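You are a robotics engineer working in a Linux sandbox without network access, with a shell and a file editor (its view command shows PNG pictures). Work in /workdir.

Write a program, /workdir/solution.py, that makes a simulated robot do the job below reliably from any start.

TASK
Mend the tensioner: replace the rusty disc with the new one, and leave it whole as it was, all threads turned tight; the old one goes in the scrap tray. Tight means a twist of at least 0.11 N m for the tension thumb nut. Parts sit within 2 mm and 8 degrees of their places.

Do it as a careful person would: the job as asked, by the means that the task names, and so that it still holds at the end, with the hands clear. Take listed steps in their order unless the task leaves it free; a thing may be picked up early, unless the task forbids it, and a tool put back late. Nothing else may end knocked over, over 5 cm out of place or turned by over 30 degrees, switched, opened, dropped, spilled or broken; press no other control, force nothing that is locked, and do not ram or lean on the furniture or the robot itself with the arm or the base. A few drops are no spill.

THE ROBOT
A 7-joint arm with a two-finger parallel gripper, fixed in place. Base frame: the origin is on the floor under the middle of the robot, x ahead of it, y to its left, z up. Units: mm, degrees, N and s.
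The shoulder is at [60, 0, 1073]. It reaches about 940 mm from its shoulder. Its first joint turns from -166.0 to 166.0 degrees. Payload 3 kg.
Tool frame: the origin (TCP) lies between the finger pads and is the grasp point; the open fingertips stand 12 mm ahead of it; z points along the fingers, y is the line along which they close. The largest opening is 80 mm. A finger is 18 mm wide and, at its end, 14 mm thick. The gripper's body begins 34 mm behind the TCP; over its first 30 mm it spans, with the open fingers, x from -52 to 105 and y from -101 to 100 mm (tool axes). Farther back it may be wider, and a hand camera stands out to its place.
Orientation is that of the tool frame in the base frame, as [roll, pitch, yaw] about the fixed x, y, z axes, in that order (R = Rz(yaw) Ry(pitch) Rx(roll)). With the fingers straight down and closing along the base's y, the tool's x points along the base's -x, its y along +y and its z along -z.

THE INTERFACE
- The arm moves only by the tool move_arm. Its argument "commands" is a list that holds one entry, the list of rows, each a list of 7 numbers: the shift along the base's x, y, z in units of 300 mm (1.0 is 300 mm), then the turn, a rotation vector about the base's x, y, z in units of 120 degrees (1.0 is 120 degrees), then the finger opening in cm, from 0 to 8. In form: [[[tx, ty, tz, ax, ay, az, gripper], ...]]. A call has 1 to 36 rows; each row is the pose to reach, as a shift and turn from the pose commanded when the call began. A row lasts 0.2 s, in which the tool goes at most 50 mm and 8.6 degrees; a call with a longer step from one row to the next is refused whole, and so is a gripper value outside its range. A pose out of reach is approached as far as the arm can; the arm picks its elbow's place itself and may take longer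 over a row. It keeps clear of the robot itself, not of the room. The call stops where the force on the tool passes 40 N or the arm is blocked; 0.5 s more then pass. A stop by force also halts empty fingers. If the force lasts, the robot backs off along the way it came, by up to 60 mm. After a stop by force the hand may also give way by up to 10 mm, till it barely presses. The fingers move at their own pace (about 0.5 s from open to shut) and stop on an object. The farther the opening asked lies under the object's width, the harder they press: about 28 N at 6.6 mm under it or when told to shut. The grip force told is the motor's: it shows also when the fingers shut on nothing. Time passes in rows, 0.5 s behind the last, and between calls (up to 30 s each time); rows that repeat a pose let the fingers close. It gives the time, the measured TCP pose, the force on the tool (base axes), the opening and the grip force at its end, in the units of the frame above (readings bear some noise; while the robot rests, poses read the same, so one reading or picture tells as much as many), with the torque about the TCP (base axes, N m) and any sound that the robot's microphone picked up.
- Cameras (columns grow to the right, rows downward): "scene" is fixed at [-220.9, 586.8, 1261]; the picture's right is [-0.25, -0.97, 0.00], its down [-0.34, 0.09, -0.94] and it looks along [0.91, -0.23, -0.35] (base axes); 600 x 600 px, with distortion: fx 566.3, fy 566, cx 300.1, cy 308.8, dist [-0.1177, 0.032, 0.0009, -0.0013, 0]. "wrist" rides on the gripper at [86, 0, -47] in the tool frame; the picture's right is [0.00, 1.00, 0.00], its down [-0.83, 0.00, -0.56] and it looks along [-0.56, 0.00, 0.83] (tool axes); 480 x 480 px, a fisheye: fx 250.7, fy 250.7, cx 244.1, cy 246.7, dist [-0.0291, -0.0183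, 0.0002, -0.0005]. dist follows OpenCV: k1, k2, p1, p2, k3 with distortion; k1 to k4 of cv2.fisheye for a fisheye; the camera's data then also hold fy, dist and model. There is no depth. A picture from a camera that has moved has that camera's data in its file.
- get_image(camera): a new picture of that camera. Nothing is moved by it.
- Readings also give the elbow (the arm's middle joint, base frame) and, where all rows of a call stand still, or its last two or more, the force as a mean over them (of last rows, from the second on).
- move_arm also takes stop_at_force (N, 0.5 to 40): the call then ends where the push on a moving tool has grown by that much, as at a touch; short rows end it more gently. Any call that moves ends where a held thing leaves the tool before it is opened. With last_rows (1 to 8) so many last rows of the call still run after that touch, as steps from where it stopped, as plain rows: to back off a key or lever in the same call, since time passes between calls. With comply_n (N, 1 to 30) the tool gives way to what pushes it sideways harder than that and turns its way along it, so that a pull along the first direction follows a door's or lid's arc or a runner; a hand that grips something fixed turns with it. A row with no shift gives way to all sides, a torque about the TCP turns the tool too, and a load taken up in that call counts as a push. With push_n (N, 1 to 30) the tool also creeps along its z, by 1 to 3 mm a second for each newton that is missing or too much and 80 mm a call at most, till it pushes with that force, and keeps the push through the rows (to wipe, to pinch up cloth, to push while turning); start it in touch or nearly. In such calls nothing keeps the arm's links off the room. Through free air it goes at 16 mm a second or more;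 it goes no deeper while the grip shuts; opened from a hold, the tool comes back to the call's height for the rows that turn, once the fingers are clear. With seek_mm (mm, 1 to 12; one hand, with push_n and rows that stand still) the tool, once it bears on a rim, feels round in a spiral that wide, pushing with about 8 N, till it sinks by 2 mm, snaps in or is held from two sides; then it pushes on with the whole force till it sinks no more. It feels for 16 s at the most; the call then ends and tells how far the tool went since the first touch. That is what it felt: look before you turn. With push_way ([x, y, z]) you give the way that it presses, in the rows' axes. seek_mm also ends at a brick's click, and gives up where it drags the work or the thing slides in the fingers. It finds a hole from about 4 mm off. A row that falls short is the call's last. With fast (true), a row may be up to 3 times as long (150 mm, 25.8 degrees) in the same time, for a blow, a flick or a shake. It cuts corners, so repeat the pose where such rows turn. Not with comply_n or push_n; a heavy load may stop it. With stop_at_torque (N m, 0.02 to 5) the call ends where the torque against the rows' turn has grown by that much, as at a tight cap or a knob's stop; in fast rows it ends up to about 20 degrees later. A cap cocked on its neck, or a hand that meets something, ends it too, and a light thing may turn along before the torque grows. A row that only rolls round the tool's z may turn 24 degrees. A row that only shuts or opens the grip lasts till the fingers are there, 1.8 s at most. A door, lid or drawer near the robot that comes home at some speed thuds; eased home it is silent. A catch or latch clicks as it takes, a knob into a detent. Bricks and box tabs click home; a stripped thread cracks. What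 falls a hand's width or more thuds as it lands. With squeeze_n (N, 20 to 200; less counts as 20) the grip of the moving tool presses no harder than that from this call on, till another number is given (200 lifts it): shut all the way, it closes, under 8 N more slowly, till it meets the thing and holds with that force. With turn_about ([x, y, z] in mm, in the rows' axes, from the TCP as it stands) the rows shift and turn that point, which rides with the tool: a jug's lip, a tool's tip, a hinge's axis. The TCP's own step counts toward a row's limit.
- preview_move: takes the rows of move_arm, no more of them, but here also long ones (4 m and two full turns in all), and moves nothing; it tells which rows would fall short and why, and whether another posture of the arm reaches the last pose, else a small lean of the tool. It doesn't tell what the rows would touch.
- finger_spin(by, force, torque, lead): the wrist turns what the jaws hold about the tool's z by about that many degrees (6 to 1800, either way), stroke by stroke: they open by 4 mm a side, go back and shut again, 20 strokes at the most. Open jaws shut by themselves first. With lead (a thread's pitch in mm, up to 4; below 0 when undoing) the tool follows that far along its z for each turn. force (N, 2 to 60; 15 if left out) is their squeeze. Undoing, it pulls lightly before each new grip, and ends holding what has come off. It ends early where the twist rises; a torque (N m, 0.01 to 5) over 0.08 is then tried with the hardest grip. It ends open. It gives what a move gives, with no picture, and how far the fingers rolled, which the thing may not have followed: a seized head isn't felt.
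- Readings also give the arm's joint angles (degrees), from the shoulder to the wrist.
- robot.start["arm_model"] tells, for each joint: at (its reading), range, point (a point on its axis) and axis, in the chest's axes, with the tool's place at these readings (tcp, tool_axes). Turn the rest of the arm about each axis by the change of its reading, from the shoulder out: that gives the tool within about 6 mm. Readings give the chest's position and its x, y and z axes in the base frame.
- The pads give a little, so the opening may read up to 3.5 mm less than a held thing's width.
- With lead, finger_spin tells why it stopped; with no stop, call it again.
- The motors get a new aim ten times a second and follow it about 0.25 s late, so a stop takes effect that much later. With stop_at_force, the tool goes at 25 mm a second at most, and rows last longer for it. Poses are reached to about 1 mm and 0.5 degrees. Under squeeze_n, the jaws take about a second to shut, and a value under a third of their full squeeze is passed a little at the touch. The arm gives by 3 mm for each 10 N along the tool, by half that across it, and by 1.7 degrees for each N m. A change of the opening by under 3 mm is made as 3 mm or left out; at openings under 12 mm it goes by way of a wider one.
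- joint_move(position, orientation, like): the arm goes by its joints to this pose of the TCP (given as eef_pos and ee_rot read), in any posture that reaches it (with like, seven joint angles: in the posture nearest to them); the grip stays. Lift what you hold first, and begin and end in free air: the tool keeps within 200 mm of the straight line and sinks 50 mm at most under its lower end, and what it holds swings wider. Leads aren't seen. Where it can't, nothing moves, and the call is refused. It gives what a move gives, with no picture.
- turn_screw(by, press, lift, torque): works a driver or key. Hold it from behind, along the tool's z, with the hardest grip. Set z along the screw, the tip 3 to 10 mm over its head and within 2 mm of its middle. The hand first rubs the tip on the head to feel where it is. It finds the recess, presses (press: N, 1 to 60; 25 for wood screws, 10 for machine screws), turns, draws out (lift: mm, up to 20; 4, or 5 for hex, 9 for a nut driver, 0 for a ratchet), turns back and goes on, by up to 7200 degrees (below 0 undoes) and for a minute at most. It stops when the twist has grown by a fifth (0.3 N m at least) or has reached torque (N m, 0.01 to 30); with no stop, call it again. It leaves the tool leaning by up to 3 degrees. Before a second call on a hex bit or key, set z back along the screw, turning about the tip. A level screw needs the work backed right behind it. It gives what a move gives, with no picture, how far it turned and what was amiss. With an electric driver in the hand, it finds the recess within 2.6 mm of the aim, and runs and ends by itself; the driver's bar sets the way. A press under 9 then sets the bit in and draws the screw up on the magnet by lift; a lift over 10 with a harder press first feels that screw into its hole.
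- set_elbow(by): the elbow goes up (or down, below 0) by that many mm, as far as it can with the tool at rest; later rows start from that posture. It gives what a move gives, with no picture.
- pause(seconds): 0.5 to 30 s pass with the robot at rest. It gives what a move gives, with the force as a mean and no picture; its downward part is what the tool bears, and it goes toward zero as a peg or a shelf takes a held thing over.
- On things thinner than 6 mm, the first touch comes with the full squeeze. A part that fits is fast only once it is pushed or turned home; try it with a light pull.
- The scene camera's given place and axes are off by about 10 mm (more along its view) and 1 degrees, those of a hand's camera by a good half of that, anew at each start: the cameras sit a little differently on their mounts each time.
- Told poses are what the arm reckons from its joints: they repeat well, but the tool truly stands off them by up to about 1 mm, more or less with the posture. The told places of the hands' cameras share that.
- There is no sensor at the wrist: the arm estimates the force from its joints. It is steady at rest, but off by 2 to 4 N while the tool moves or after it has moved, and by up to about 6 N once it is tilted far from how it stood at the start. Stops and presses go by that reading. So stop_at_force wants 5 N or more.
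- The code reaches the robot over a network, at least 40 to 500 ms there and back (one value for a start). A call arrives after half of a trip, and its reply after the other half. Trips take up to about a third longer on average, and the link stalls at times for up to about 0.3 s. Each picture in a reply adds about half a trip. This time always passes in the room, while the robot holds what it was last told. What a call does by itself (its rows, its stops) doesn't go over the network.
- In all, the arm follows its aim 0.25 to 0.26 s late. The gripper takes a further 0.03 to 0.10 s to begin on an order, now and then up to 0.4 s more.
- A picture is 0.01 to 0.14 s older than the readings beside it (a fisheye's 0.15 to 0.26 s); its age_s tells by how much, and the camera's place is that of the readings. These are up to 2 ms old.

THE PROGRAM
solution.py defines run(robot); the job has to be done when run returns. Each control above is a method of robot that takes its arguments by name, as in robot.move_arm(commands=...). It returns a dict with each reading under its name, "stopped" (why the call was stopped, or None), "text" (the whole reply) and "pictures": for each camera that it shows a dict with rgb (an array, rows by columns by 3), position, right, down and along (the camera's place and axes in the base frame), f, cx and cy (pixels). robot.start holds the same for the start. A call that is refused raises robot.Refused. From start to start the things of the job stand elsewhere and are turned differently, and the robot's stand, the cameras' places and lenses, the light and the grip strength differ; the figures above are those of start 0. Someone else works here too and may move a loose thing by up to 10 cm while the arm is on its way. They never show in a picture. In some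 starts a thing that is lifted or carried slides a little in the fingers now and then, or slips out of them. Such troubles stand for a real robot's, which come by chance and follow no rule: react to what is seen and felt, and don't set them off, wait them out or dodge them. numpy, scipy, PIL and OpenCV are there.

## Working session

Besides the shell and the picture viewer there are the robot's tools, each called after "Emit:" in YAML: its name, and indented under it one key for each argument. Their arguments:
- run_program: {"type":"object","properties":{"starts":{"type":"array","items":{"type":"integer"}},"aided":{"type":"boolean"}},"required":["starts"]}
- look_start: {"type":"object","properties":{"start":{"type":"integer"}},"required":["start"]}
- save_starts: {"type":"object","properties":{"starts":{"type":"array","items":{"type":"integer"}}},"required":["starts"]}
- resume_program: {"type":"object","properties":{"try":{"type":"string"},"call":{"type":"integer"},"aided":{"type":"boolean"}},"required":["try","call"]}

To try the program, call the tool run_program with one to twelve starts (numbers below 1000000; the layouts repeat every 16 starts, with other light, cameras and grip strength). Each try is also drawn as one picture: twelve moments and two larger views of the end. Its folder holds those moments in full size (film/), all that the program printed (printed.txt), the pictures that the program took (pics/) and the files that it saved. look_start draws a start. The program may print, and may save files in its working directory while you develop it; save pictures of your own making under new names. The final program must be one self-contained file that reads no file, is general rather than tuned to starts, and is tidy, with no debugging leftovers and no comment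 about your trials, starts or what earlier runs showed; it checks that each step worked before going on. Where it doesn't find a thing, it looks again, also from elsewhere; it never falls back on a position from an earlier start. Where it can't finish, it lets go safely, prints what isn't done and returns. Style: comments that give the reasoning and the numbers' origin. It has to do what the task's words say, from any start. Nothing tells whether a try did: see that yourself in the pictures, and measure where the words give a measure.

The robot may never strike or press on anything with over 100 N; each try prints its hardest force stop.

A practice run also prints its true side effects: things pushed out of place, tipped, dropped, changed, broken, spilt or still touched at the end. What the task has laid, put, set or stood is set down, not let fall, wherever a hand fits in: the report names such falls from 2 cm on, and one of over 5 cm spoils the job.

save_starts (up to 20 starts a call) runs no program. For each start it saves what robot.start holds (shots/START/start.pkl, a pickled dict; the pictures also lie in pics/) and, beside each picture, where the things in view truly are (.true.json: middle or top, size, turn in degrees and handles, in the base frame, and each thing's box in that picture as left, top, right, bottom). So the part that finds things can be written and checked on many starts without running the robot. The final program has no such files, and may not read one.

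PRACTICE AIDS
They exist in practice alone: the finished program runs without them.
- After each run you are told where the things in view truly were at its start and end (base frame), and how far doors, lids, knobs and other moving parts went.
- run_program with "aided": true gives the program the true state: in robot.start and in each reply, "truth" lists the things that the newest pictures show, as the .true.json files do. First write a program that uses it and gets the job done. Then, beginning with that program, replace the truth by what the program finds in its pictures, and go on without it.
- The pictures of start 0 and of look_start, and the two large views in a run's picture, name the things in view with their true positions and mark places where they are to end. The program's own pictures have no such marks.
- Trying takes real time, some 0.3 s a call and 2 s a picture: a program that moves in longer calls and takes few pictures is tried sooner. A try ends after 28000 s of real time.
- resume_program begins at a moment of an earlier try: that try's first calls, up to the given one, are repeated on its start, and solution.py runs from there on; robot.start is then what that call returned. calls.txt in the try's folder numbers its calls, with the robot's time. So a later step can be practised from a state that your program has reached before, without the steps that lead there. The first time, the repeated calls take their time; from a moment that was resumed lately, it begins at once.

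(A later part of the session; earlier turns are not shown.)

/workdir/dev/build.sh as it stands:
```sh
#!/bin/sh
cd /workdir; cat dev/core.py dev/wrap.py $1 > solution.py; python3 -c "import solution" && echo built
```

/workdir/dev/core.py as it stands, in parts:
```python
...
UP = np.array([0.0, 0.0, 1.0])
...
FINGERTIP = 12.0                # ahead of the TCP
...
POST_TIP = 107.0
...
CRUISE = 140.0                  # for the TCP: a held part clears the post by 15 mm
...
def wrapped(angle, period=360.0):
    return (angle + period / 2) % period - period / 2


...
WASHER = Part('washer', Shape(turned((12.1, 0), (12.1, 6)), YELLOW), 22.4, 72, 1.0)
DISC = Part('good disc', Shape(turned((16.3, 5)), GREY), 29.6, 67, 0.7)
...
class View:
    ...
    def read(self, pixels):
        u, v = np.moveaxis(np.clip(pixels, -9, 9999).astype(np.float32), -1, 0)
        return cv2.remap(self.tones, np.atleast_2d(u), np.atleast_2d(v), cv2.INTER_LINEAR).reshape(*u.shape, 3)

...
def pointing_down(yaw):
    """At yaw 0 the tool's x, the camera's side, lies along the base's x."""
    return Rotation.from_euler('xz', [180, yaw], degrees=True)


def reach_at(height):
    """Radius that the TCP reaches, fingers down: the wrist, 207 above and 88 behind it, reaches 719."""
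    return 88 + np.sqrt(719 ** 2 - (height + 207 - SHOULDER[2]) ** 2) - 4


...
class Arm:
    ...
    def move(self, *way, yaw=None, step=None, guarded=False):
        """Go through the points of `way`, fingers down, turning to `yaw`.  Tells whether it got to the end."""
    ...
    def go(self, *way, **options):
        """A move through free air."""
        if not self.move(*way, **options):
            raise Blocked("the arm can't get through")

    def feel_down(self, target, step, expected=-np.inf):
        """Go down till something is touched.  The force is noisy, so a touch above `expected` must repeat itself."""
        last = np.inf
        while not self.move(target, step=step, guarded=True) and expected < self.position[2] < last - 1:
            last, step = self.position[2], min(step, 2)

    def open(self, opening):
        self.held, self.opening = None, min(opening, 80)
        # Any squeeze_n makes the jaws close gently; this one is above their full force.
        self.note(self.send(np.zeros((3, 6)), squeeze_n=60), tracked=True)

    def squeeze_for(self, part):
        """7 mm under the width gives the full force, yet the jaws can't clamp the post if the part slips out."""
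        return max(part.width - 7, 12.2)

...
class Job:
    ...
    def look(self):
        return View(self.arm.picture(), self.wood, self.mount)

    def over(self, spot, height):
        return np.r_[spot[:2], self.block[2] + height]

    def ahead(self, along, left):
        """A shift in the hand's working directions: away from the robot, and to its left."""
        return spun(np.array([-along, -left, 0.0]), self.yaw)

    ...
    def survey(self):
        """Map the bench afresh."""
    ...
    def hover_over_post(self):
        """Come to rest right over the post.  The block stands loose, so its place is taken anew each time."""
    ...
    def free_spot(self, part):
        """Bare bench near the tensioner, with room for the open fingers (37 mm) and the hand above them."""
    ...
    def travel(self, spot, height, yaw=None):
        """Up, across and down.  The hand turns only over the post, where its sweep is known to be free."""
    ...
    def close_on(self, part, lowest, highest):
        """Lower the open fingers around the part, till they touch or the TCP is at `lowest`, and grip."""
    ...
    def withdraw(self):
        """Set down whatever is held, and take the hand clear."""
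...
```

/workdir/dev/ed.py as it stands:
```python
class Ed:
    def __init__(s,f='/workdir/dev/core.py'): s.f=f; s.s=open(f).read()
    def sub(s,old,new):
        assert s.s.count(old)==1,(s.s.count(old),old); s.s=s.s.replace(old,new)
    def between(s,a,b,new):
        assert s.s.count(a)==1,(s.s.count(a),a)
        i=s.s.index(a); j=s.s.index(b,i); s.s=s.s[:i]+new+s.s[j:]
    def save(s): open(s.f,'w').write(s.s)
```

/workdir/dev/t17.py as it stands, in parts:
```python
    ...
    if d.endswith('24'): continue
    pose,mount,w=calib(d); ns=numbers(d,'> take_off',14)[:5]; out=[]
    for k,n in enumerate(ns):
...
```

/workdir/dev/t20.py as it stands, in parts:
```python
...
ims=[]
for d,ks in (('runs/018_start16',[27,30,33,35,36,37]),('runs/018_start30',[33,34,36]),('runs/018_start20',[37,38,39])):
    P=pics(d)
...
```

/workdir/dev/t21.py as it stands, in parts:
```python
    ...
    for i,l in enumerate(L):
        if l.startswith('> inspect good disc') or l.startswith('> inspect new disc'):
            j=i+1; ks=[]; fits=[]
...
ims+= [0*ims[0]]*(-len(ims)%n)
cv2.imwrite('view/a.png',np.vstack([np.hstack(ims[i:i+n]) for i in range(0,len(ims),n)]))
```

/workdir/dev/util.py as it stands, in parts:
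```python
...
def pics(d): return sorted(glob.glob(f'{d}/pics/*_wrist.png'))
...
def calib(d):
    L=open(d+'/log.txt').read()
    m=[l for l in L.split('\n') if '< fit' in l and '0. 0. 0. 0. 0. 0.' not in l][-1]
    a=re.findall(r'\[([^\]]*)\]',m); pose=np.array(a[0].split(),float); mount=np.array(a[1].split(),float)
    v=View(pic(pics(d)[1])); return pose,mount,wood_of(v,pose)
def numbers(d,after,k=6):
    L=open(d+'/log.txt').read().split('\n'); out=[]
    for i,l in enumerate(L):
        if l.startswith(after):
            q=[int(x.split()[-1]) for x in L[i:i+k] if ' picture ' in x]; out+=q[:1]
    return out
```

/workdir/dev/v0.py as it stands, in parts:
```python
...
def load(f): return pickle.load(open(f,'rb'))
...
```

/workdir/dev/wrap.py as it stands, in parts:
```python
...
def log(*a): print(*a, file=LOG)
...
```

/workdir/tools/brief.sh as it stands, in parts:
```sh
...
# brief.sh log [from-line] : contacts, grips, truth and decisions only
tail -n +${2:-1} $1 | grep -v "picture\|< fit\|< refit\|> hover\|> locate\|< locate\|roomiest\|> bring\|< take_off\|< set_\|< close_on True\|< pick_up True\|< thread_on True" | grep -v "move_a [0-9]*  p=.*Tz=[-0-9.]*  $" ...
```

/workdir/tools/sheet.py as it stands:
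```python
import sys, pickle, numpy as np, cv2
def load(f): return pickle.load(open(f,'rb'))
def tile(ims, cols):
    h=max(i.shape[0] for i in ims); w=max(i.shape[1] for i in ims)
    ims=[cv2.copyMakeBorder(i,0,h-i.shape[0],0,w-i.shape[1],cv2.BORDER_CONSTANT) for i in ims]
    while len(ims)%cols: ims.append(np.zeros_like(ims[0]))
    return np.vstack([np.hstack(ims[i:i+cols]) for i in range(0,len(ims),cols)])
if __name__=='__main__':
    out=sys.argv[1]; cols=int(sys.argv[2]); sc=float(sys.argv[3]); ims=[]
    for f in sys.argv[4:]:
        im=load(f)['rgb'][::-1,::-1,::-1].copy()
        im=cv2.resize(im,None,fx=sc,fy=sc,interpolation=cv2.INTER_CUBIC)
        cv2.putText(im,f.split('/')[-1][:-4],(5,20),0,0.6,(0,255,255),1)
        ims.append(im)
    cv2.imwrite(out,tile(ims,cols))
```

View /workdir/runs/019_start39/film.png

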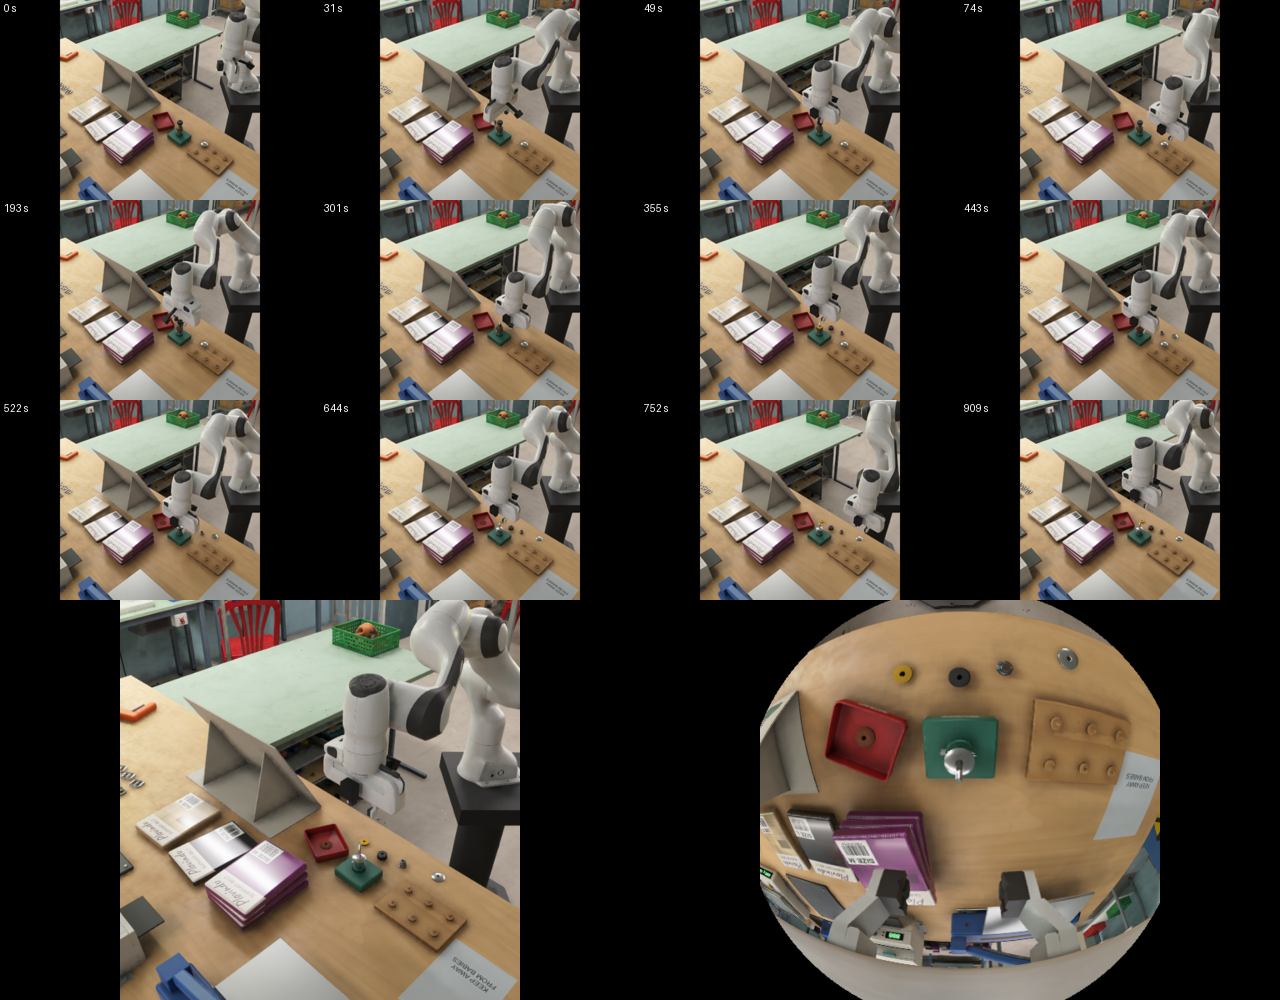

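```bash
cd /workdir; python3 - <<'E'
import pickle,numpy as np
s=pickle.load(open('shots/0/start.pkl','rb')); m=s['arm_model']
for k,v in m.items(): print(k,np.round(np.array(v),1).tolist() if not isinstance(v,str) else v)
E
grep -h -A3 "DROP" runs/018_*/log.txt | grep "DROP\|  T " | cut -c1-90 | sed 's/^ *//' | paste -sd' ' | sed 's/DROP/\nDROP/g' | sort | cut -c1-150; cat shots/0/pics/*wrist.true.json | python3 -c "
import json,sys
for t in json.load(sys.stdin): print({k:v for k,v in t.items() if k!='box'})" 2>/dev/null | head -12 | cut -c1-220
```

```text
at [29.4, -40.4, 3.6, 140.5, 2.3, 79.7, 31.6]
range [[-164.0, 164.0], [-99.0, 99.0], [-164.0, 164.0], [6.0, 174.0], [-164.0, 164.0], [-33.0, 179.0], [-209.0, 119.0]]
point [[60.0, 0.0, 0.0], [60.0, 0.0, 0.0], [-118.5, -100.6, 240.5], [-66.5, -65.4, 293.9], [265.6, 144.0, 307.4], [265.6, 144.0, 307.4], [340.6, 190.3, 200.6]]
axis [[0.0, 0.0, 1.0], [-0.5, 0.9, 0.0], [-0.6, -0.3, 0.8], [-0.5, 0.8, -0.0], [0.8, 0.5, -0.2], [-0.5, 0.9, -0.0], [0.0, 0.0, -1.0]]

DROP good disc near [ -0.   -0.2 140. ] T disc [576. 435. 889.] yaw -48.0 tilt 0 
DROP good disc near [ -52.9 -118.4  140. ] T disc [488. 349. 822.] yaw -45.0 tilt 0 
DROP good disc near [ -56.8 -126.8  140. ] T disc [488. 351. 822.] yaw -45.0 tilt 0 
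DROP good disc near [ -62.5 -111.4  140. ] T disc [521. 404. 822.] yaw -46.0 tilt 0 
DROP good disc near [ 0.  0. 83.] T disc [506. 576. 889.] yaw -45.0 tilt 0 
DROP good disc near [-176.5    6.2   73.5] T disc [331. 581. 822.] yaw -45.0 tilt 0 
DROP good disc near [-176.6   -8.   123.3] T disc [365. 602. 822.] yaw -45.0 tilt 0 
DROP good disc near [-26.7 -47.6 140.1]
DROP rusty disc near [  0.   -0.  102.1] T rusty [576. 576. 884.] yaw -43.0 tilt 180 
DROP rusty disc near [  0.1   0.1 102.2] T rusty [505. 647. 884.] yaw -44.0 tilt 180 
DROP rusty disc near [ 88.5 -78.2 140. ] T rusty [691. 314. 822.] yaw 135.0 tilt 0 
DROP spring near [  -7.4 -106.4   90. ] T spring [505. 511. 830.] yaw 36.0 tilt 93 
DROP spring near [  0.2  -0.1 130.3] T spring [612. 470. 907.] yaw -45.0 tilt 0 
DROP spring near [-102.7  -30.3  140. ] T spring [491. 585. 829.] yaw 137.0 tilt 100 
DROP spring near [-219.    22.8  106.7] T spring [358. 458. 829.] yaw -45.0 tilt 0 
DROP spring near [-73.    7.5 140. ] T spring [492. 444. 830.] yaw -45.0 tilt 0 
DROP thumb nut near [  0.   0. 140.] T nut [542. 428. 853.] yaw -97.0 tilt 180 
DROP thumb nut near [ -0.9   0.2 130.7] T nut [505. 647. 929.] yaw 166.0 tilt 0 
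DROP thumb nut near [ -0.9   0.2 140. ] T nut [509. 650. 930.] yaw 163.0 tilt 37 
DROP thumb nut near [-63.6 -63.3  73.7] T nut [477. 406. 827.] yaw -46.0 tilt 0 
DROP washer near [  0.    0.  127.1] T washer [576. 576. 895.] yaw -45.0 tilt 0 
DROP washer near [  0.   -0.1 112.5] T washer [611. 470. 895.] yaw -45.0 tilt 0 
DROP washer near [-120.   -34.9  140. ] T washer [503. 437. 823.] yaw -43.0 tilt 0 Traceback (most recent call last):
    return bound(*args, **kwds)
numpy._core._exceptions._UFuncOutputCastingError: Cannot cast ufunc 'multiply' output from dtype('float64') to dtype('bool') with casting rule 'same_kind'

During handling of the above exception, another exception occurred:

Traceback (most recent call last):
  File "<stdin>", line 3, in <module>
numpy._core._exceptions._UFuncOutputCastingError: Cannot cast ufunc 'multiply' output from dtype('float64') to dtype('bool') with casting rule 'same_kind'
```

```bash
cd /workdir; export OMP_NUM_THREADS=1; cat > dev/t23.py <<'E'
from util import *
ims=[]
for d in ['runs/018_start21','runs/018_start29','runs/018_start25','runs/018_start26','runs/019_start37','runs/019_start39']:
    L=open(d+'/log.txt').read().split('\n'); P=pics(d); seen=0
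    last={}
    for i,l in enumerate(L):
        if l.startswith('> inspect') and 'disc' not in l:
            ks=[]; j=i+1
            while j<len(L) and not L[j].startswith('>') and len(ks)<2:
                if ' picture ' in L[j]: ks.append(int(L[j].split()[-1]))
                j+=1
            if len(ks)==2 or ks and l.split()[2] not in last: last[l.split()[2]]=ks[-1]
    print(d,last)
    for n,k in last.items():
        im=cv2.imread(P[k])[::-1,::-1][180:290,185:295]; im=cv2.resize(im,None,fx=2.6,fy=2.6,interpolation=cv2.INTER_CUBIC); im=(255*(im/255.)**.7).astype(np.uint8); cv2.putText(im,f'{d[-2:]}:{k} {n}',(5,20),0,.6,(0,255,255),1); ims.append(im)
n=6; ims+= [0*ims[0]]*(-len(ims)%n)
cv2.imwrite('view/a.png',np.vstack([np.hstack(ims[i:i+n]) for i in range(0,len(ims),n)]))
E
python3 dev/t23.py
```

```text
runs/018_start21 {'thumb': 16, 'spring': 69}
runs/018_start29 {'thumb': 17, 'spring': 66}
runs/018_start25 {'thumb': 16, 'spring': 79}
runs/018_start26 {'thumb': 95, 'spring': 72, 'washer': 65}
runs/019_start37 {'thumb': 53, 'spring': 48, 'washer': 43}
runs/019_start39 {'thumb': 18, 'spring': 22, 'washer': 26}
```

View /workdir/view/a.png

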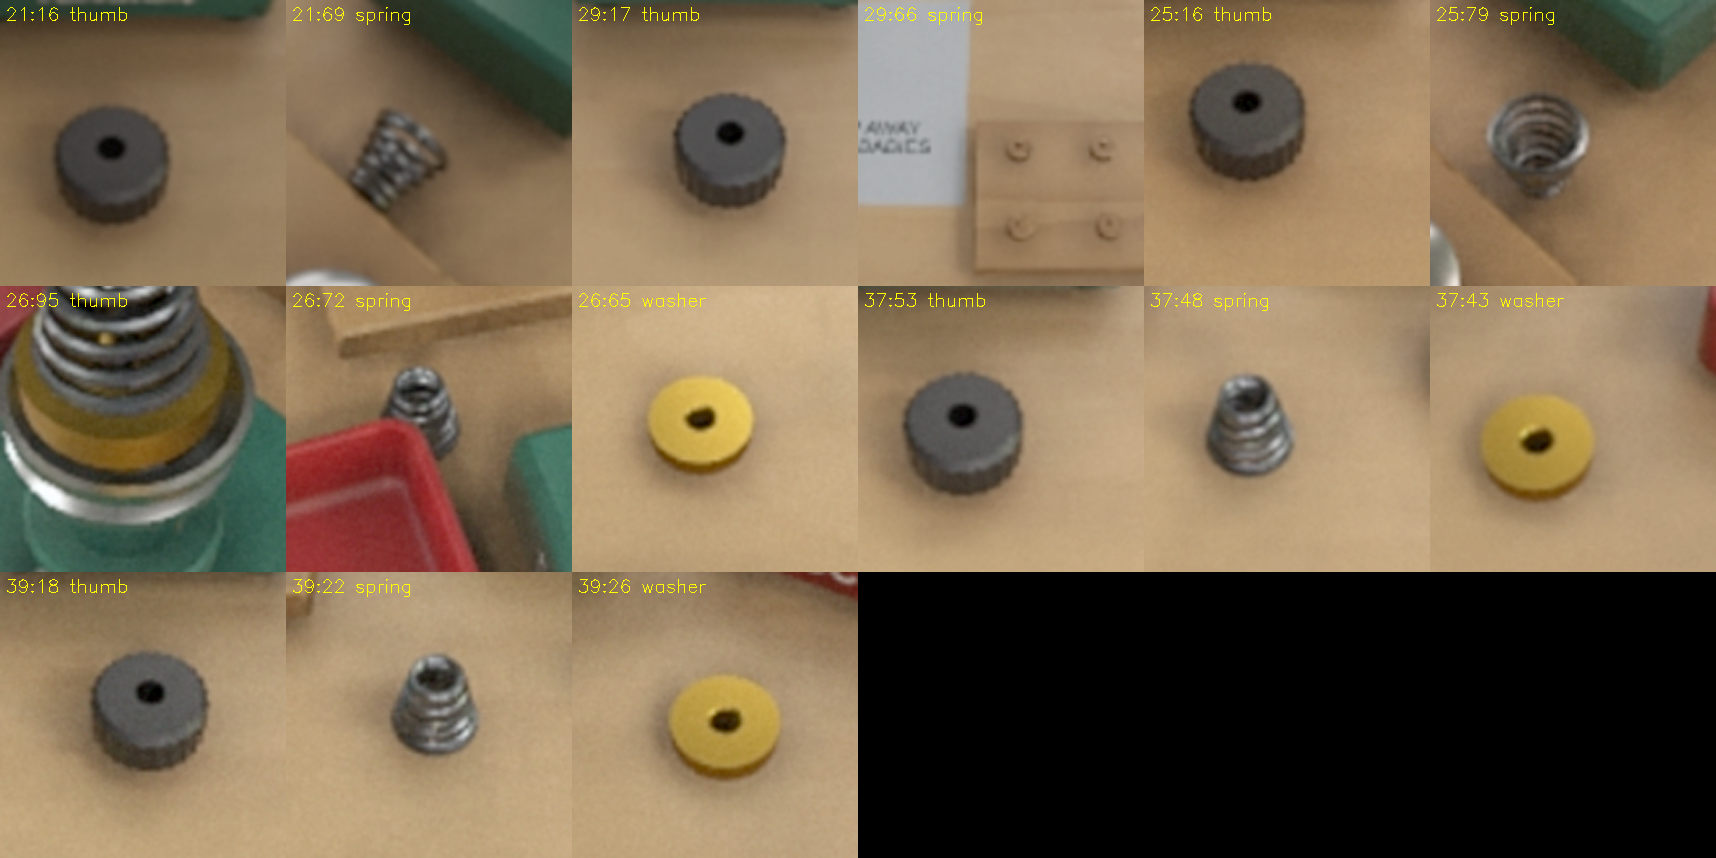

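```bash
cd /workdir; export OMP_NUM_THREADS=1; grep -h "T washer" runs/01[4-8]*/log.txt | awk '{print $(NF-2), $NF}' | sort | uniq -c | sort -k2 -n | paste -sd' ' ; grep -n "refit\|> thread_on\|> take_off\|picture" runs/019_start40/log.txt | grep -A3 "> thread_on\|> take_off" | grep "picture\|>" | paste -sd' ' | cut -c1-900; cat > dev/t24.py <<'E'
from util import *
ims=[]
for d in ['runs/019_start40','runs/017_start7','runs/018_start20']:
    P=pics(d)
    for k in numbers(d,'> take_off',8)[1:]+numbers(d,'> thread_on',8)[:2]:
        im=cv2.imread(P[k])[::-1,::-1][120:250,170:300]; im=cv2.resize(im,None,fx=2.4,fy=2.4,interpolation=cv2.INTER_CUBIC); im=(255*(im/255.)**.7).astype(np.uint8); cv2.putText(im,f'{d[-2:]}:{k}',(5,20),0,.6,(0,255,255),1); ims.append(im)
n=6; ims+= [0*ims[0]]*(-len(ims)%n)
cv2.imwrite('view/a.png',np.vstack([np.hstack(ims[i:i+n]) for i in range(0,len(ims),n)]))
im=cv2.imread(pics('runs/018_start20')[39])[::-1,::-1][130:400,180:480]; cv2.imwrite('view/b.png',cv2.resize(im,None,fx=4,fy=4,interpolation=cv2.INTER_CUBIC))
E
python3 dev/t24.py
```

```text
      1 -53.0 0       1 -46.0 0      69 -45.0 0       8 -44.0 0       1 -43.0 0
101:> take_off thumb nut None 104:    #50 picture 13 127:    #67 picture 14 149:> take_off spring None 152:    #81 picture 17 164:    #88 picture 18 186:> take_off washer None 189:    #102 picture 21 201:    #109 picture 22 224:> take_off good disc None 227:    #124 picture 25 239:    #131 picture 26 277:> take_off rusty disc 225.68 280:    #153 picture 31 293:    #161 picture 32 351:> thread_on new disc 354:    #196 picture 38 377:    #210 picture 39 393:> thread_on good disc 396:    #221 picture 41 419:    #235 picture 42 435:> thread_on washer 438:    #246 picture 44 461:    #260 picture 45 477:> thread_on spring 480: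    #271 picture 47 503:    #285 picture 48 519:> thread_on thumb nut 522:    #296 picture 50 556:    #320 picture 51
```

View /workdir/view/a.png

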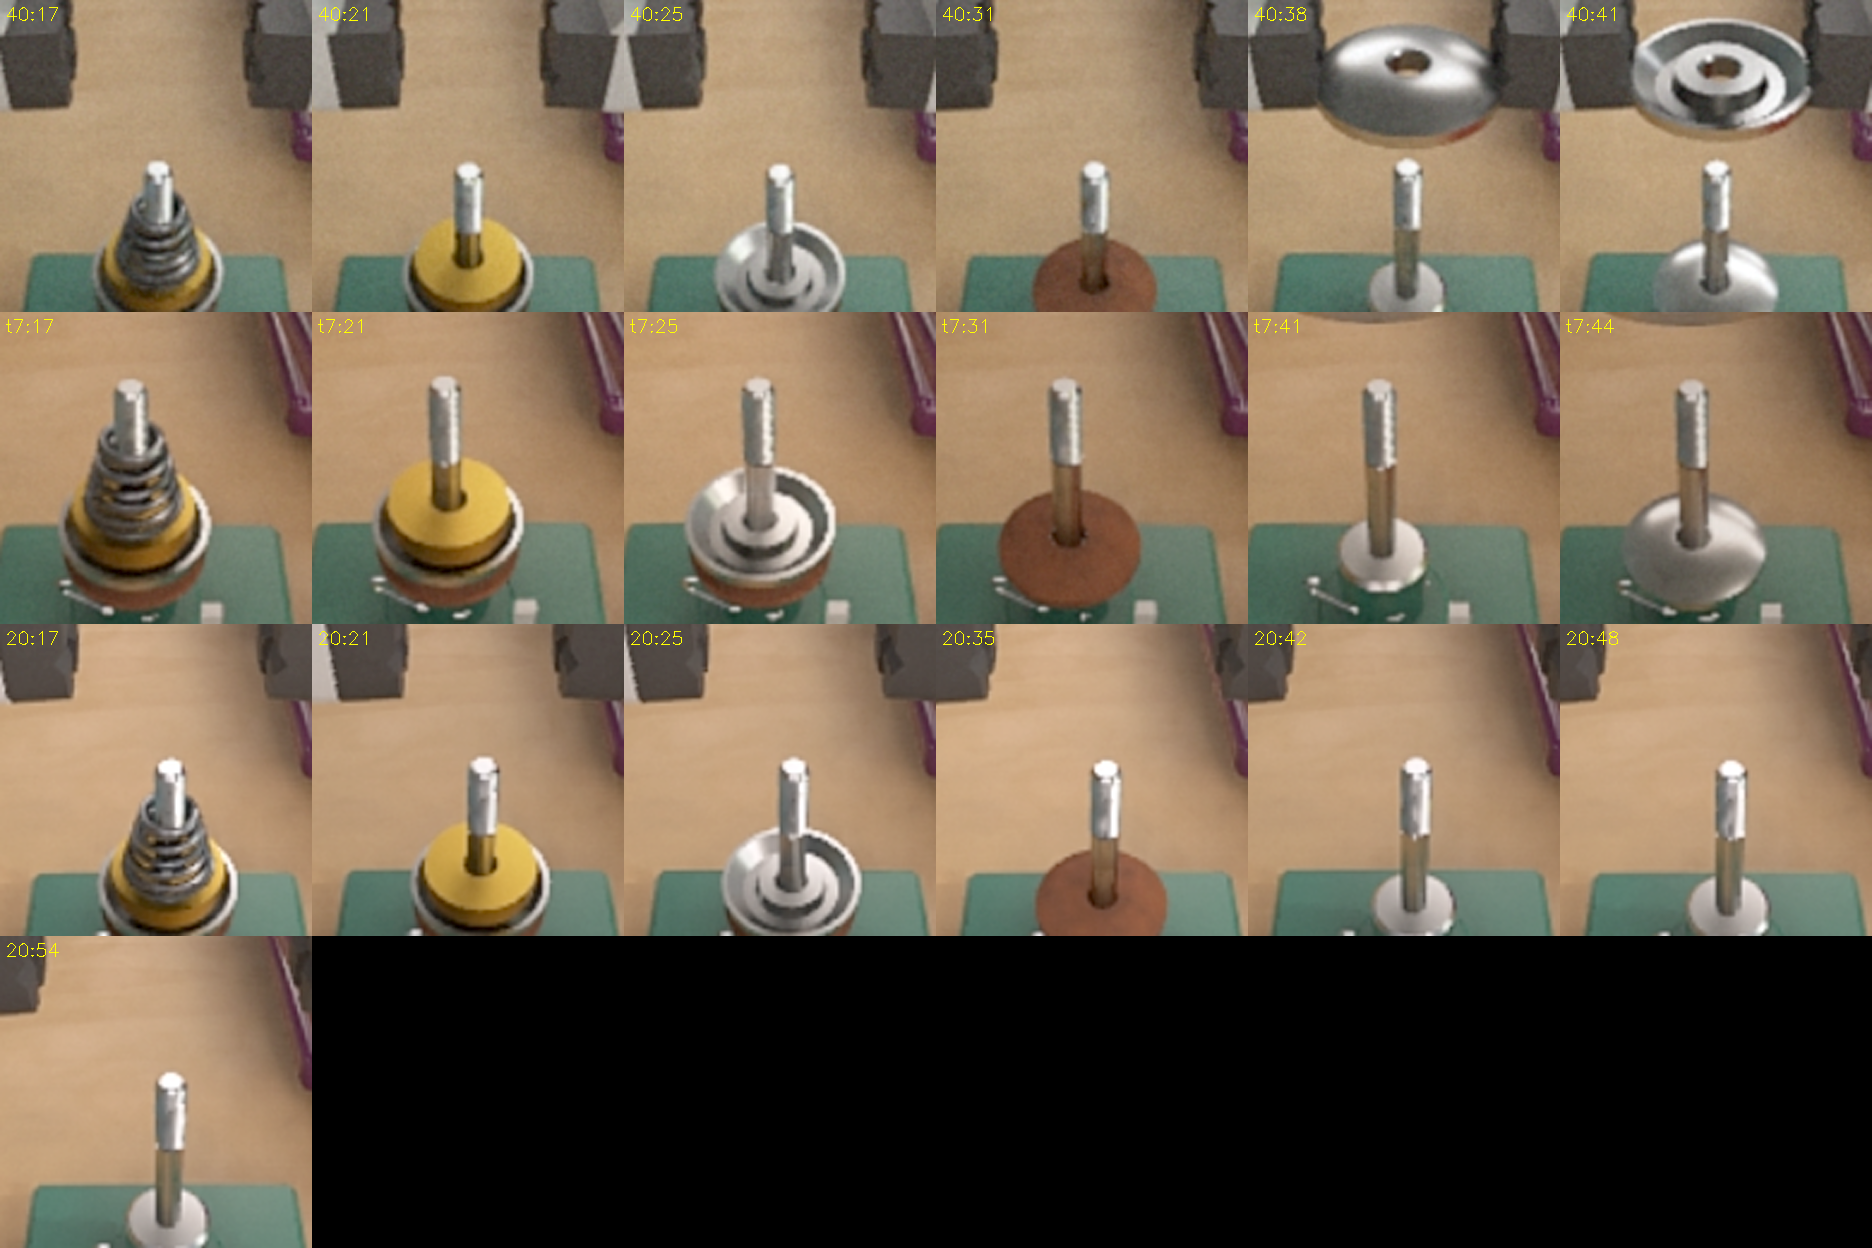

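View /workdir/view/b.png

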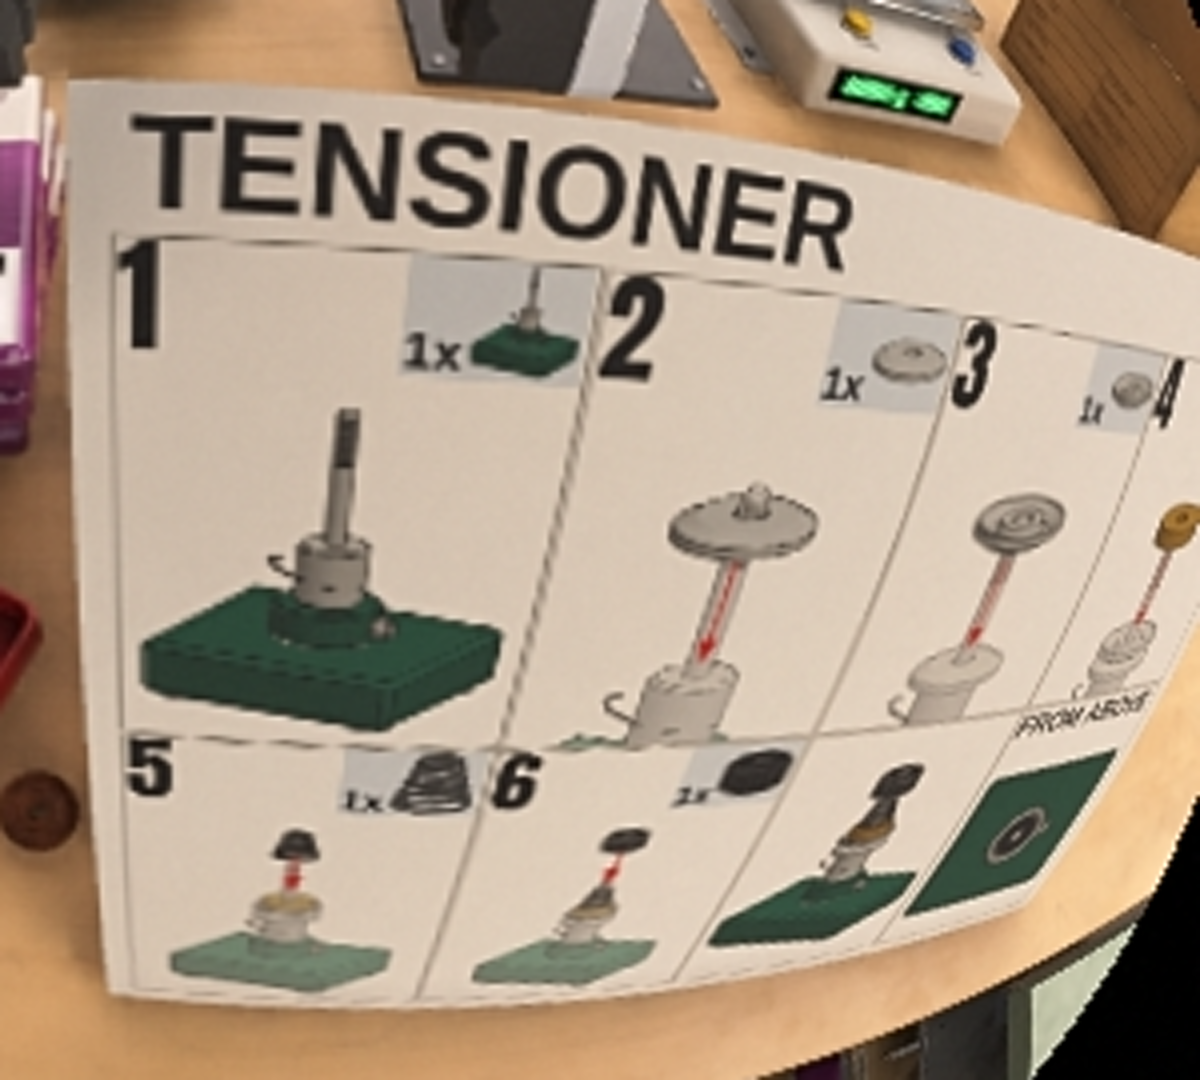

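```bash
cd /workdir; export OMP_NUM_THREADS=1; cat > dev/mk.py <<'E'
"""mk.py rundir call script.py : solution.py = core + wrap + restored job state + script (defines trial(job))"""
from util import *
d,call,script=sys.argv[1],int(sys.argv[2]),sys.argv[3:]
pose,mount,wood=calib(d); lies={}; cur=None; tray=None; block=pose; held=None; last=None
N={'thumb nut':'NUT','spring':'SPRING','washer':'WASHER','good disc':'DISC','new disc':'NEW','rusty disc':'RUSTY'}
vec=lambda l:[float(x) for x in re.findall(r'\[([^\]]*)\]',l)[0].split()]
for l in open(d+'/log.txt'):
    m=re.match(r'\s+#(\d+) ',l)
    if m and int(m[1])>call: break
    m=re.match(r'> (locate|pick_up|take_off|thread_on|leave_on_post|set_down) (thumb nut|spring|washer|good disc|new disc|rusty disc)',l)
    if m: cur=N[m[2]]
    if '< locate' in l: lies[cur]=vec(l)
    if '< pick_up True' in l: lies.pop(cur,None)
    if '< refit' in l:
        v=vec(l)
        if np.hypot(v[0]-pose[0],v[1]-pose[1])<30: block=v
        else: tray=v
state=f'''

def restored(robot):
    robot.start = dict(robot.start); robot.start.setdefault('arm_model', {{'range': [[-164.0, 164.0], [-99.0, 99.0], [-164.0, 164.0], [6.0, 174.0], [-164.0, 164.0], [-33.0, 179.0], [-209.0, 119.0]]}})
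    job = Job(robot); job.block = np.array({list(map(float,block))}); job.tray = np.array({tray}); job.mount = np.array({mount.tolist()}); job.wood = np.array({wood.tolist()})
    job.yaw = 225 + wrapped(job.block[3] - 225, 90); job.lies = {{{', '.join(f'{k}: np.array({v})' for k,v in lies.items())}}}
    return job
def finish(job, first):
    steps = list(job.steps()); i = [n for n, _ in steps].index(first)
    for n, f in steps[i:]: f()
    print('Done'); job.withdraw()
def real_run(robot): trial(restored(robot))
'''
open('solution.py','w').write(open('dev/core.py').read()+open('dev/wrap.py').read()+state+''.join(open(s).read() for s in script)); print(block,tray,lies)
E
sed -n '432,446p' runs/019_start40/log.txt | cut -c1-120; cat > /tmp/x.py <<'E'
def trial(job):
    a = job.arm; a.opening = a.squeeze_for(WASHER); a.held = WASHER; job.hang = 12
    job.robot.get_image(camera='wrist')
    for turn in 0, 10, 20, 40, 90, 180:
        log('=== turn', turn)
        a.go(job.over(job.block, CRUISE), yaw=job.yaw + turn)
        a.go(job.over(job.block, POST_TIP + 12 + 8)); a.feel_down(job.over(job.block, 72 + 12 - 1), 1.7)
        job.look()
        a.go(job.over(a.aim, CRUISE), step=10)
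E
python3 dev/mk.py runs/019_start40 246 /tmp/x.py
```

```text
  < close_on True
    #243 t=536.4 move_a 5  p=[449.5, 521.2, 852.6] r=[-179.8, -0.2, -134.3] w=22.0 F=[0.8, 0.0, -0.9] Tz=-0.22  
  < pick_up True
> thread_on washer
> hover_over_post
    #244 t=540.0 move_a 15  p=[506.5, 648.2, 960.9] r=[179.8, -0.4, -134.3] w=22.0 F=[1.3, 1.1, 0.2] Tz=0.16  
    #246 picture 44
  < fit ([505.8 648.4 820.7 135.2] [0. 0. 0. 0. 0. 0.] 0.82)
  < refit [505.8 648.4 820.7 135.2]
    #247 t=542.1 move_a 2  p=[505.7, 648.4, 960.9] r=[179.8, -0.3, -134.3] w=22.0 F=[1.7, 1.2, 0.1] Tz=0.23  
    #248 t=543.0 move_a 2  p=[505.6, 648.0, 948.1] r=[-179.8, 0.0, -134.3] w=22.0 F=[0.6, 1.9, 0.4] Tz=0.17  
    #249 t=549.0 move_a 27 {'stop_at_force': 7.0} p=[505.6, 648.5, 905.1] r=[-179.9, 0.0, -134.3] w=22.0 F=[-0.5, 1.5, 3
> leave_on_post washer
    #250 t=550.3 move_a 3 {'squeeze_n': 60} p=[505.6, 648.6, 903.1] r=[-179.9, 0.0, -134.3] w=37.2 F=[0.7, 1.2, 0.8] Tz=
    #251 t=551.3 move_a 2  p=[505.6, 648.6, 908.1] r=[-179.9, 0.0, -134.3] w=37.2 F=[0.7, 0.9, -0.2] Tz=-0.11  
[505.8, 648.4, 820.7, 135.2] [567.1, 526.1, 820.7, 133.2] {'NUT': [442.9, 585.0, 820.7], 'SPRING': [385.3, 612.6, 820.7], 'RUSTY': [567.0, 526.8, 824.7]}
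```

Emit:
resume_program:
  try: "runs/019_start40"
  call: 246
  aided: true

```text
start 40: the program ran to its end; ended at 607 s after 40 calls; force stops 0; side effects: tension cup is still touched; picture: runs/020_start40/film.png
truly, at the start (base frame, mm): disc middle [391.0, 705.0, 842.0], turned -45.0 degrees; disc middle [506.0, 647.0, 889.0], turned -45.0 degrees; release washer middle [506.0, 647.0, 895.0], turned -45.0 degrees; beehive spring middle [506.0, 647.0, 907.0], turned -45.0 degrees; tension thumb nut middle [506.0, 647.0, 923.0], turned -45.0 degrees; rusty disc middle [506.0, 647.0, 884.0], turned -45.0 degrees; scrap tray top [566.0, 525.0, 824.0], turned -47.0 degrees; scrap tray middle [566.0, 525.0, 832.0], turned -47.0 degrees; tensioner leaflet middle [821.0, 295.0, 953.0], turned -47.0 degrees
truly, at the end (base frame, mm): disc middle [505.0, 647.0, 884.0], turned -44.0 degrees; disc middle [506.0, 647.0, 889.0], turned -44.0 degrees; release washer middle [507.0, 649.0, 950.0], turned 135.0 degrees; beehive spring middle [385.0, 612.0, 829.0], turned -45.0 degrees; tension thumb nut middle [442.0, 583.0, 827.0], turned -44.0 degrees; rusty disc middle [566.0, 525.0, 826.0], turned -45.0 degrees; scrap tray top [566.0, 525.0, 824.0], turned -47.0 degrees; tensioner block middle [505.0, 647.0, 874.0], turned -45.0 degrees; scrap tray middle [566.0, 525.0, 832.0], turned -47.0 degrees; pegboard middle [371.0, 767.0, 833.0], turned -45.0 degrees; belt pack middle [742.0, 700.0, 875.0], turned -39.0 degrees; belt pack middle [742.0, 700.0, 853.0], turned -42.0 degrees; belt pack middle [742.0, 700.0, 831.0], turned -45.0 degrees; polythene tube middle [318.0, 955.0, 820.0], its own corners [[194.0, 937.0, 820.0],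 [301.0, 831.0, 820.0], [442.0, 972.0, 820.0], [336.0, 1078.0, 820.0]], 100% lying open; belt pack middle [870.0, 573.0, 831.0], turned -49.0 degrees
```

```bash
cd /workdir; grep "===\|stop_at\|inhand" runs/020_start40/log.txt | sed -e "s/{'stop_at_force': 7.0}/G/; s/: the force on the tool changed.*//" | cut -c1-170; cat > /tmp/v.py <<'E'
import sys; sys.path.insert(0,'dev')
from util import *
ims=[cv2.resize(cv2.imread(f)[::-1,::-1][70:190,175:295],None,fx=3,fy=3,interpolation=cv2.INTER_CUBIC) for f in pics('runs/020_start40')][-7:-1]
cv2.imwrite('view/a.png',np.hstack(ims))
E
python3 /tmp/v.py
```

```text
      T inhand washer [ -0.5  -1.1 -10.    0. ]
=== turn 0
    #4 t=549.1 move_a 26 G p=[506.2, 648.4, 905.3] r=[-179.8, 0.0, -134.8] w=22.0 F=[-0.3, 1.8, 1.8] Tz=0.33  stopped in row 26
    #5 t=549.8 move_a 1 G p=[505.7, 648.4, 905.4] r=[179.9, 0.4, -134.8] w=22.0 F=[1.0, 1.7, 3.4] Tz=0.23  
=== turn 10
    #11 t=560.6 move_a 26 G p=[505.8, 648.9, 905.0] r=[179.7, 0.0, -125.2] w=22.0 F=[1.6, -0.5, 3.2] Tz=0.48  
=== turn 20
    #17 t=571.4 move_a 26 G p=[506.1, 648.4, 904.9] r=[-179.8, 0.3, -115.2] w=22.0 F=[0.9, 0.6, 4.0] Tz=0.17  
=== turn 40
    #23 t=582.3 move_a 26 G p=[505.5, 649.3, 905.1] r=[-179.9, -0.1, -95.2] w=22.0 F=[0.7, 0.4, 3.4] Tz=0.18  
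=== turn 90
      T inhand washer [  1.2  -1.2 -10.1   0. ]
    #29 t=592.8 move_a 26 G p=[505.2, 648.6, 923.2] r=[180.0, 0.1, -45.1] w=22.0 F=[-0.6, -0.6, 1.6] Tz=0.23  stopped in row 18
    #30 t=594.2 move_a 12 G p=[505.2, 648.6, 923.2] r=[180.0, 0.1, -45.1] w=22.0 F=[-0.3, -0.3, 1.4] Tz=0.16  stopped in row 4
=== turn 180
    #36 t=603.2 move_a 26 G p=[505.7, 647.4, 939.9] r=[179.9, 0.1, 45.0] w=22.0 F=[-1.5, -0.4, 1.4] Tz=0.16  stopped in row 8
      T inhand washer [ 1.3  0.6 -9.9  1. ]
    #37 t=604.6 move_a 22 G p=[505.3, 647.8, 939.9] r=[179.9, 0.1, 45.1] w=22.0 F=[-0.9, 0.4, 0.3] Tz=0.08  stopped in row 4
```

View /workdir/view/a.png

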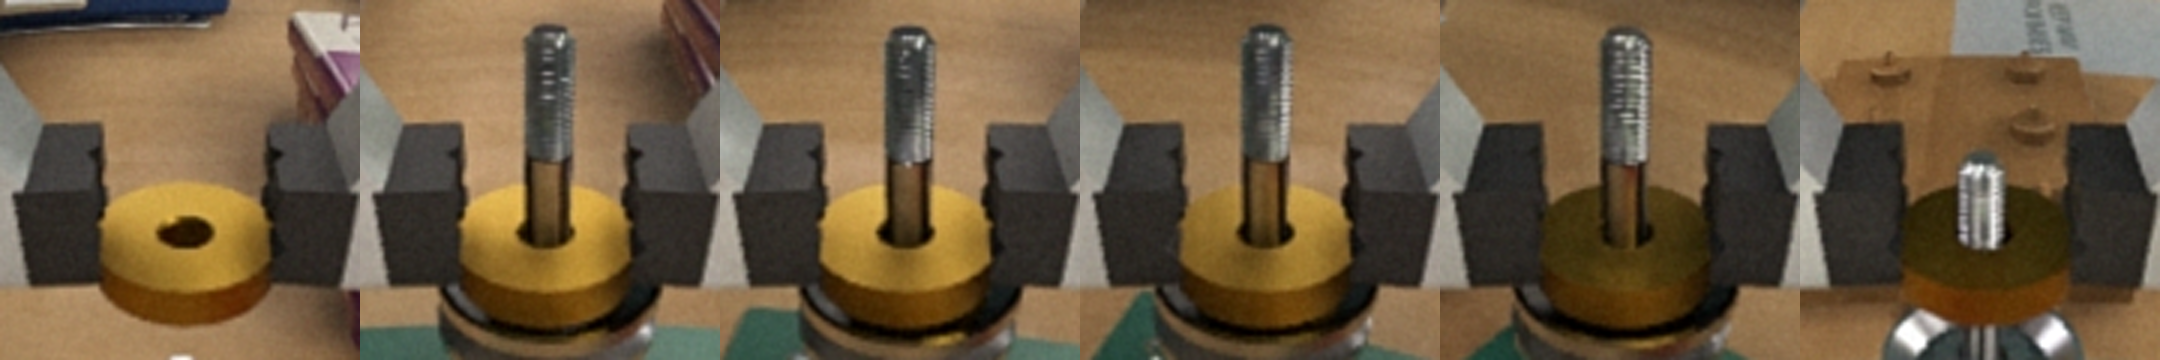

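```bash
cd /workdir; export OMP_NUM_THREADS=1; cp dev/core.py dev/core_019.py
cat > /tmp/e.py <<'E'
import sys; sys.path.insert(0,'dev')
from ed import Ed
e=Ed()
e.between("def pointing_down(","def reach_at(",'''def pointing_down(yaw, lean=0.0):
    """At yaw 0 the tool's x, the camera's side, lies along the base's x.  A lean raises that side."""
    return Rotation.from_euler('xyz', [180, -lean, yaw], degrees=True)


''')
e.sub("""        self.yaw = reply['ee_rot'][2]
""","""        self.lean, self.yaw = -reply['ee_rot'][1], reply['ee_rot'][2]
""")
e.sub('''    def move(self, *way, yaw=None, step=None, guarded=False):
        """Go through the points of `way`, fingers down, turning to `yaw`.  Tells whether it got to the end."""''','''    def move(self, *way, yaw=None, lean=0.0, step=None, guarded=False):
        """Go through the points of `way`, turning to `yaw` and `lean`.  Tells whether it got to the end."""''')
e.sub("""        count = max(len(points) - 1, int(np.ceil(abs(turn) / 7)), 1)
""","""        leans = self.lean, lean
        count = max(len(points) - 1, int(np.ceil(np.hypot(turn, lean - self.lean) / 7)), 1)
""")
e.sub("""pointing_down(yaw_now + turn * share) for""","""pointing_down(yaw_now + turn * share, np.interp(share, (0, 1), leans)) for""")
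e.sub('''    def feel_down(self, target, step, expected=-np.inf):''','''    def feel_down(self, target, step, expected=-np.inf, lean=0.0):''')
e.sub("""self.move(target, step=step, guarded=True) and expected""","""self.move(target, lean=lean, step=step, guarded=True) and expected""")
e.save()
E
python3 /tmp/e.py
cat > /tmp/x.py <<'E'
def truth(job, tag):
    r = job.robot.get_image(camera='wrist')
    for t in r.get('truth') or []:
        if 'centre' in t and (np.linalg.norm(np.array(t['centre']) - job.arm.position) < 40 or t['name'] == 'tensioner block'): log('   TT', tag, t['name'], np.array(t['centre']) - job.arm.position if t['name'] != 'tensioner block' else t['centre'], t['yaw'], t['tilt'])
def trial(job):
    a = job.arm; job.lies.pop('x', None); job.survey()
    foot = np.array([312.3, 580.8, job.block[2]])
    job.travel(foot, 60); a.feel_down(foot + (FINGERTIP + 20) * UP, 5)
    job.close_on(DISC, foot + (FINGERTIP - 5) * UP, foot[2] + FINGERTIP + 3)
    job.hang = a.position[2] - foot[2]
    job.hover_over_post(); truth(job, 'held')
    def at(c, h): return job.over(job.block, POST_TIP + job.hang - h) + job.ahead(c, 0)
    a.go(at(12, -8))
    for c, h in (12, 0), (12, 3), (12, 6), (11, 9), (9, 12), (8, 15), (7, 18), (6, 21), (6, 26):
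        a.move(at(c, h), step=1.5); job.robot.pause(seconds=0.5); truth(job, f'{c} {h}')
    a.go(at(8, 26)); a.go(at(8, -25)); job.robot.pause(seconds=0.5); truth(job, 'up')
    spot = job.free_spot(DISC); yaw = job.yaw + 180
    a.go(job.over(job.block, 160), yaw=yaw); a.go(job.over(spot, 160)); a.go(job.over(spot, 160), lean=42)
    a.go(job.over(spot, 45), lean=42); truth(job, 'lean')
    a.feel_down(job.over(spot, 10), 2, lean=42); truth(job, 'down')
    a.open(45); job.robot.pause(seconds=1); truth(job, 'open')
    a.go(job.over(spot, 100), lean=42); a.go(job.over(spot, 140)); truth(job, 'end')
E
python3 dev/mk.py runs/019_start39 259 /tmp/x.py
```

```text
[506.4, 576.0, 819.8, 134.9] [585.2, 469.3, 819.8, 108.9] {'NUT': [443.0, 511.7, 819.8], 'SPRING': [393.3, 547.1, 819.8], 'WASHER': [485.5, 455.6, 819.8], 'RUSTY': [585.7, 468.6, 823.8]}
```

Emit:
resume_program:
  try: "runs/019_start39"
  call: 259
  aided: true

```text
start 39: the program crashed; ended at 664 s after 54 calls; force stops 1, the hardest at 40 N; side effects: tension disc upper is still touched; picture: runs/021_start39/film.png
truly, at the start (base frame, mm): disc middle [391.0, 634.0, 842.0], turned -45.0 degrees; disc middle [506.0, 576.0, 889.0], turned -45.0 degrees; release washer middle [506.0, 576.0, 895.0], turned -45.0 degrees; beehive spring middle [506.0, 576.0, 907.0], turned -45.0 degrees; tension thumb nut middle [506.0, 576.0, 923.0], turned -45.0 degrees; rusty disc middle [506.0, 576.0, 884.0], turned -45.0 degrees; scrap tray top [584.0, 469.0, 824.0], turned -71.0 degrees; tensioner block middle [506.0, 576.0, 874.0], turned -45.0 degrees; pegboard middle [371.0, 696.0, 833.0], turned -45.0 degrees; scrap tray middle [584.0, 469.0, 832.0], turned -71.0 degrees
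truly, at the end (base frame, mm): 
Traceback (most recent call last):
  File "solution.py", line 1073, in run
    try: real_run(Spy(robot))
         ~~~~~~~~^^^^^^^^^^^^
  File "solution.py", line 1087, in real_run
    def real_run(robot): trial(restored(robot))
                         ~~~~~^^^^^^^^^^^^^^^^^
  File "solution.py", line 1107, in trial
    a.feel_down(job.over(spot, 10), 2, lean=42); truth(job, 'down')
    ~~~~~~~~~~~^^^^^^^^^^^^^^^^^^^^^^^^^^^^^^^^
  File "solution.py", line 463, in feel_down
    while not self.move(target, lean=lean, step=step, guarded=True) and expected < self.position[2] < last - 1:
              ~~~~~~~~~^^^^^^^^^^^^^^^^^^^^^^^^^^^^^^^^^^^^^^^^^^^^
  File "solution.py", line 451, in move
    if not self.note(reply, tracked=True):
           ~~~~~~~~~^^^^^^^^^^^^^^^^^^^^^
  File "solution.py", line 415, in note
    raise Slipped
<run_path>.Slipped
```

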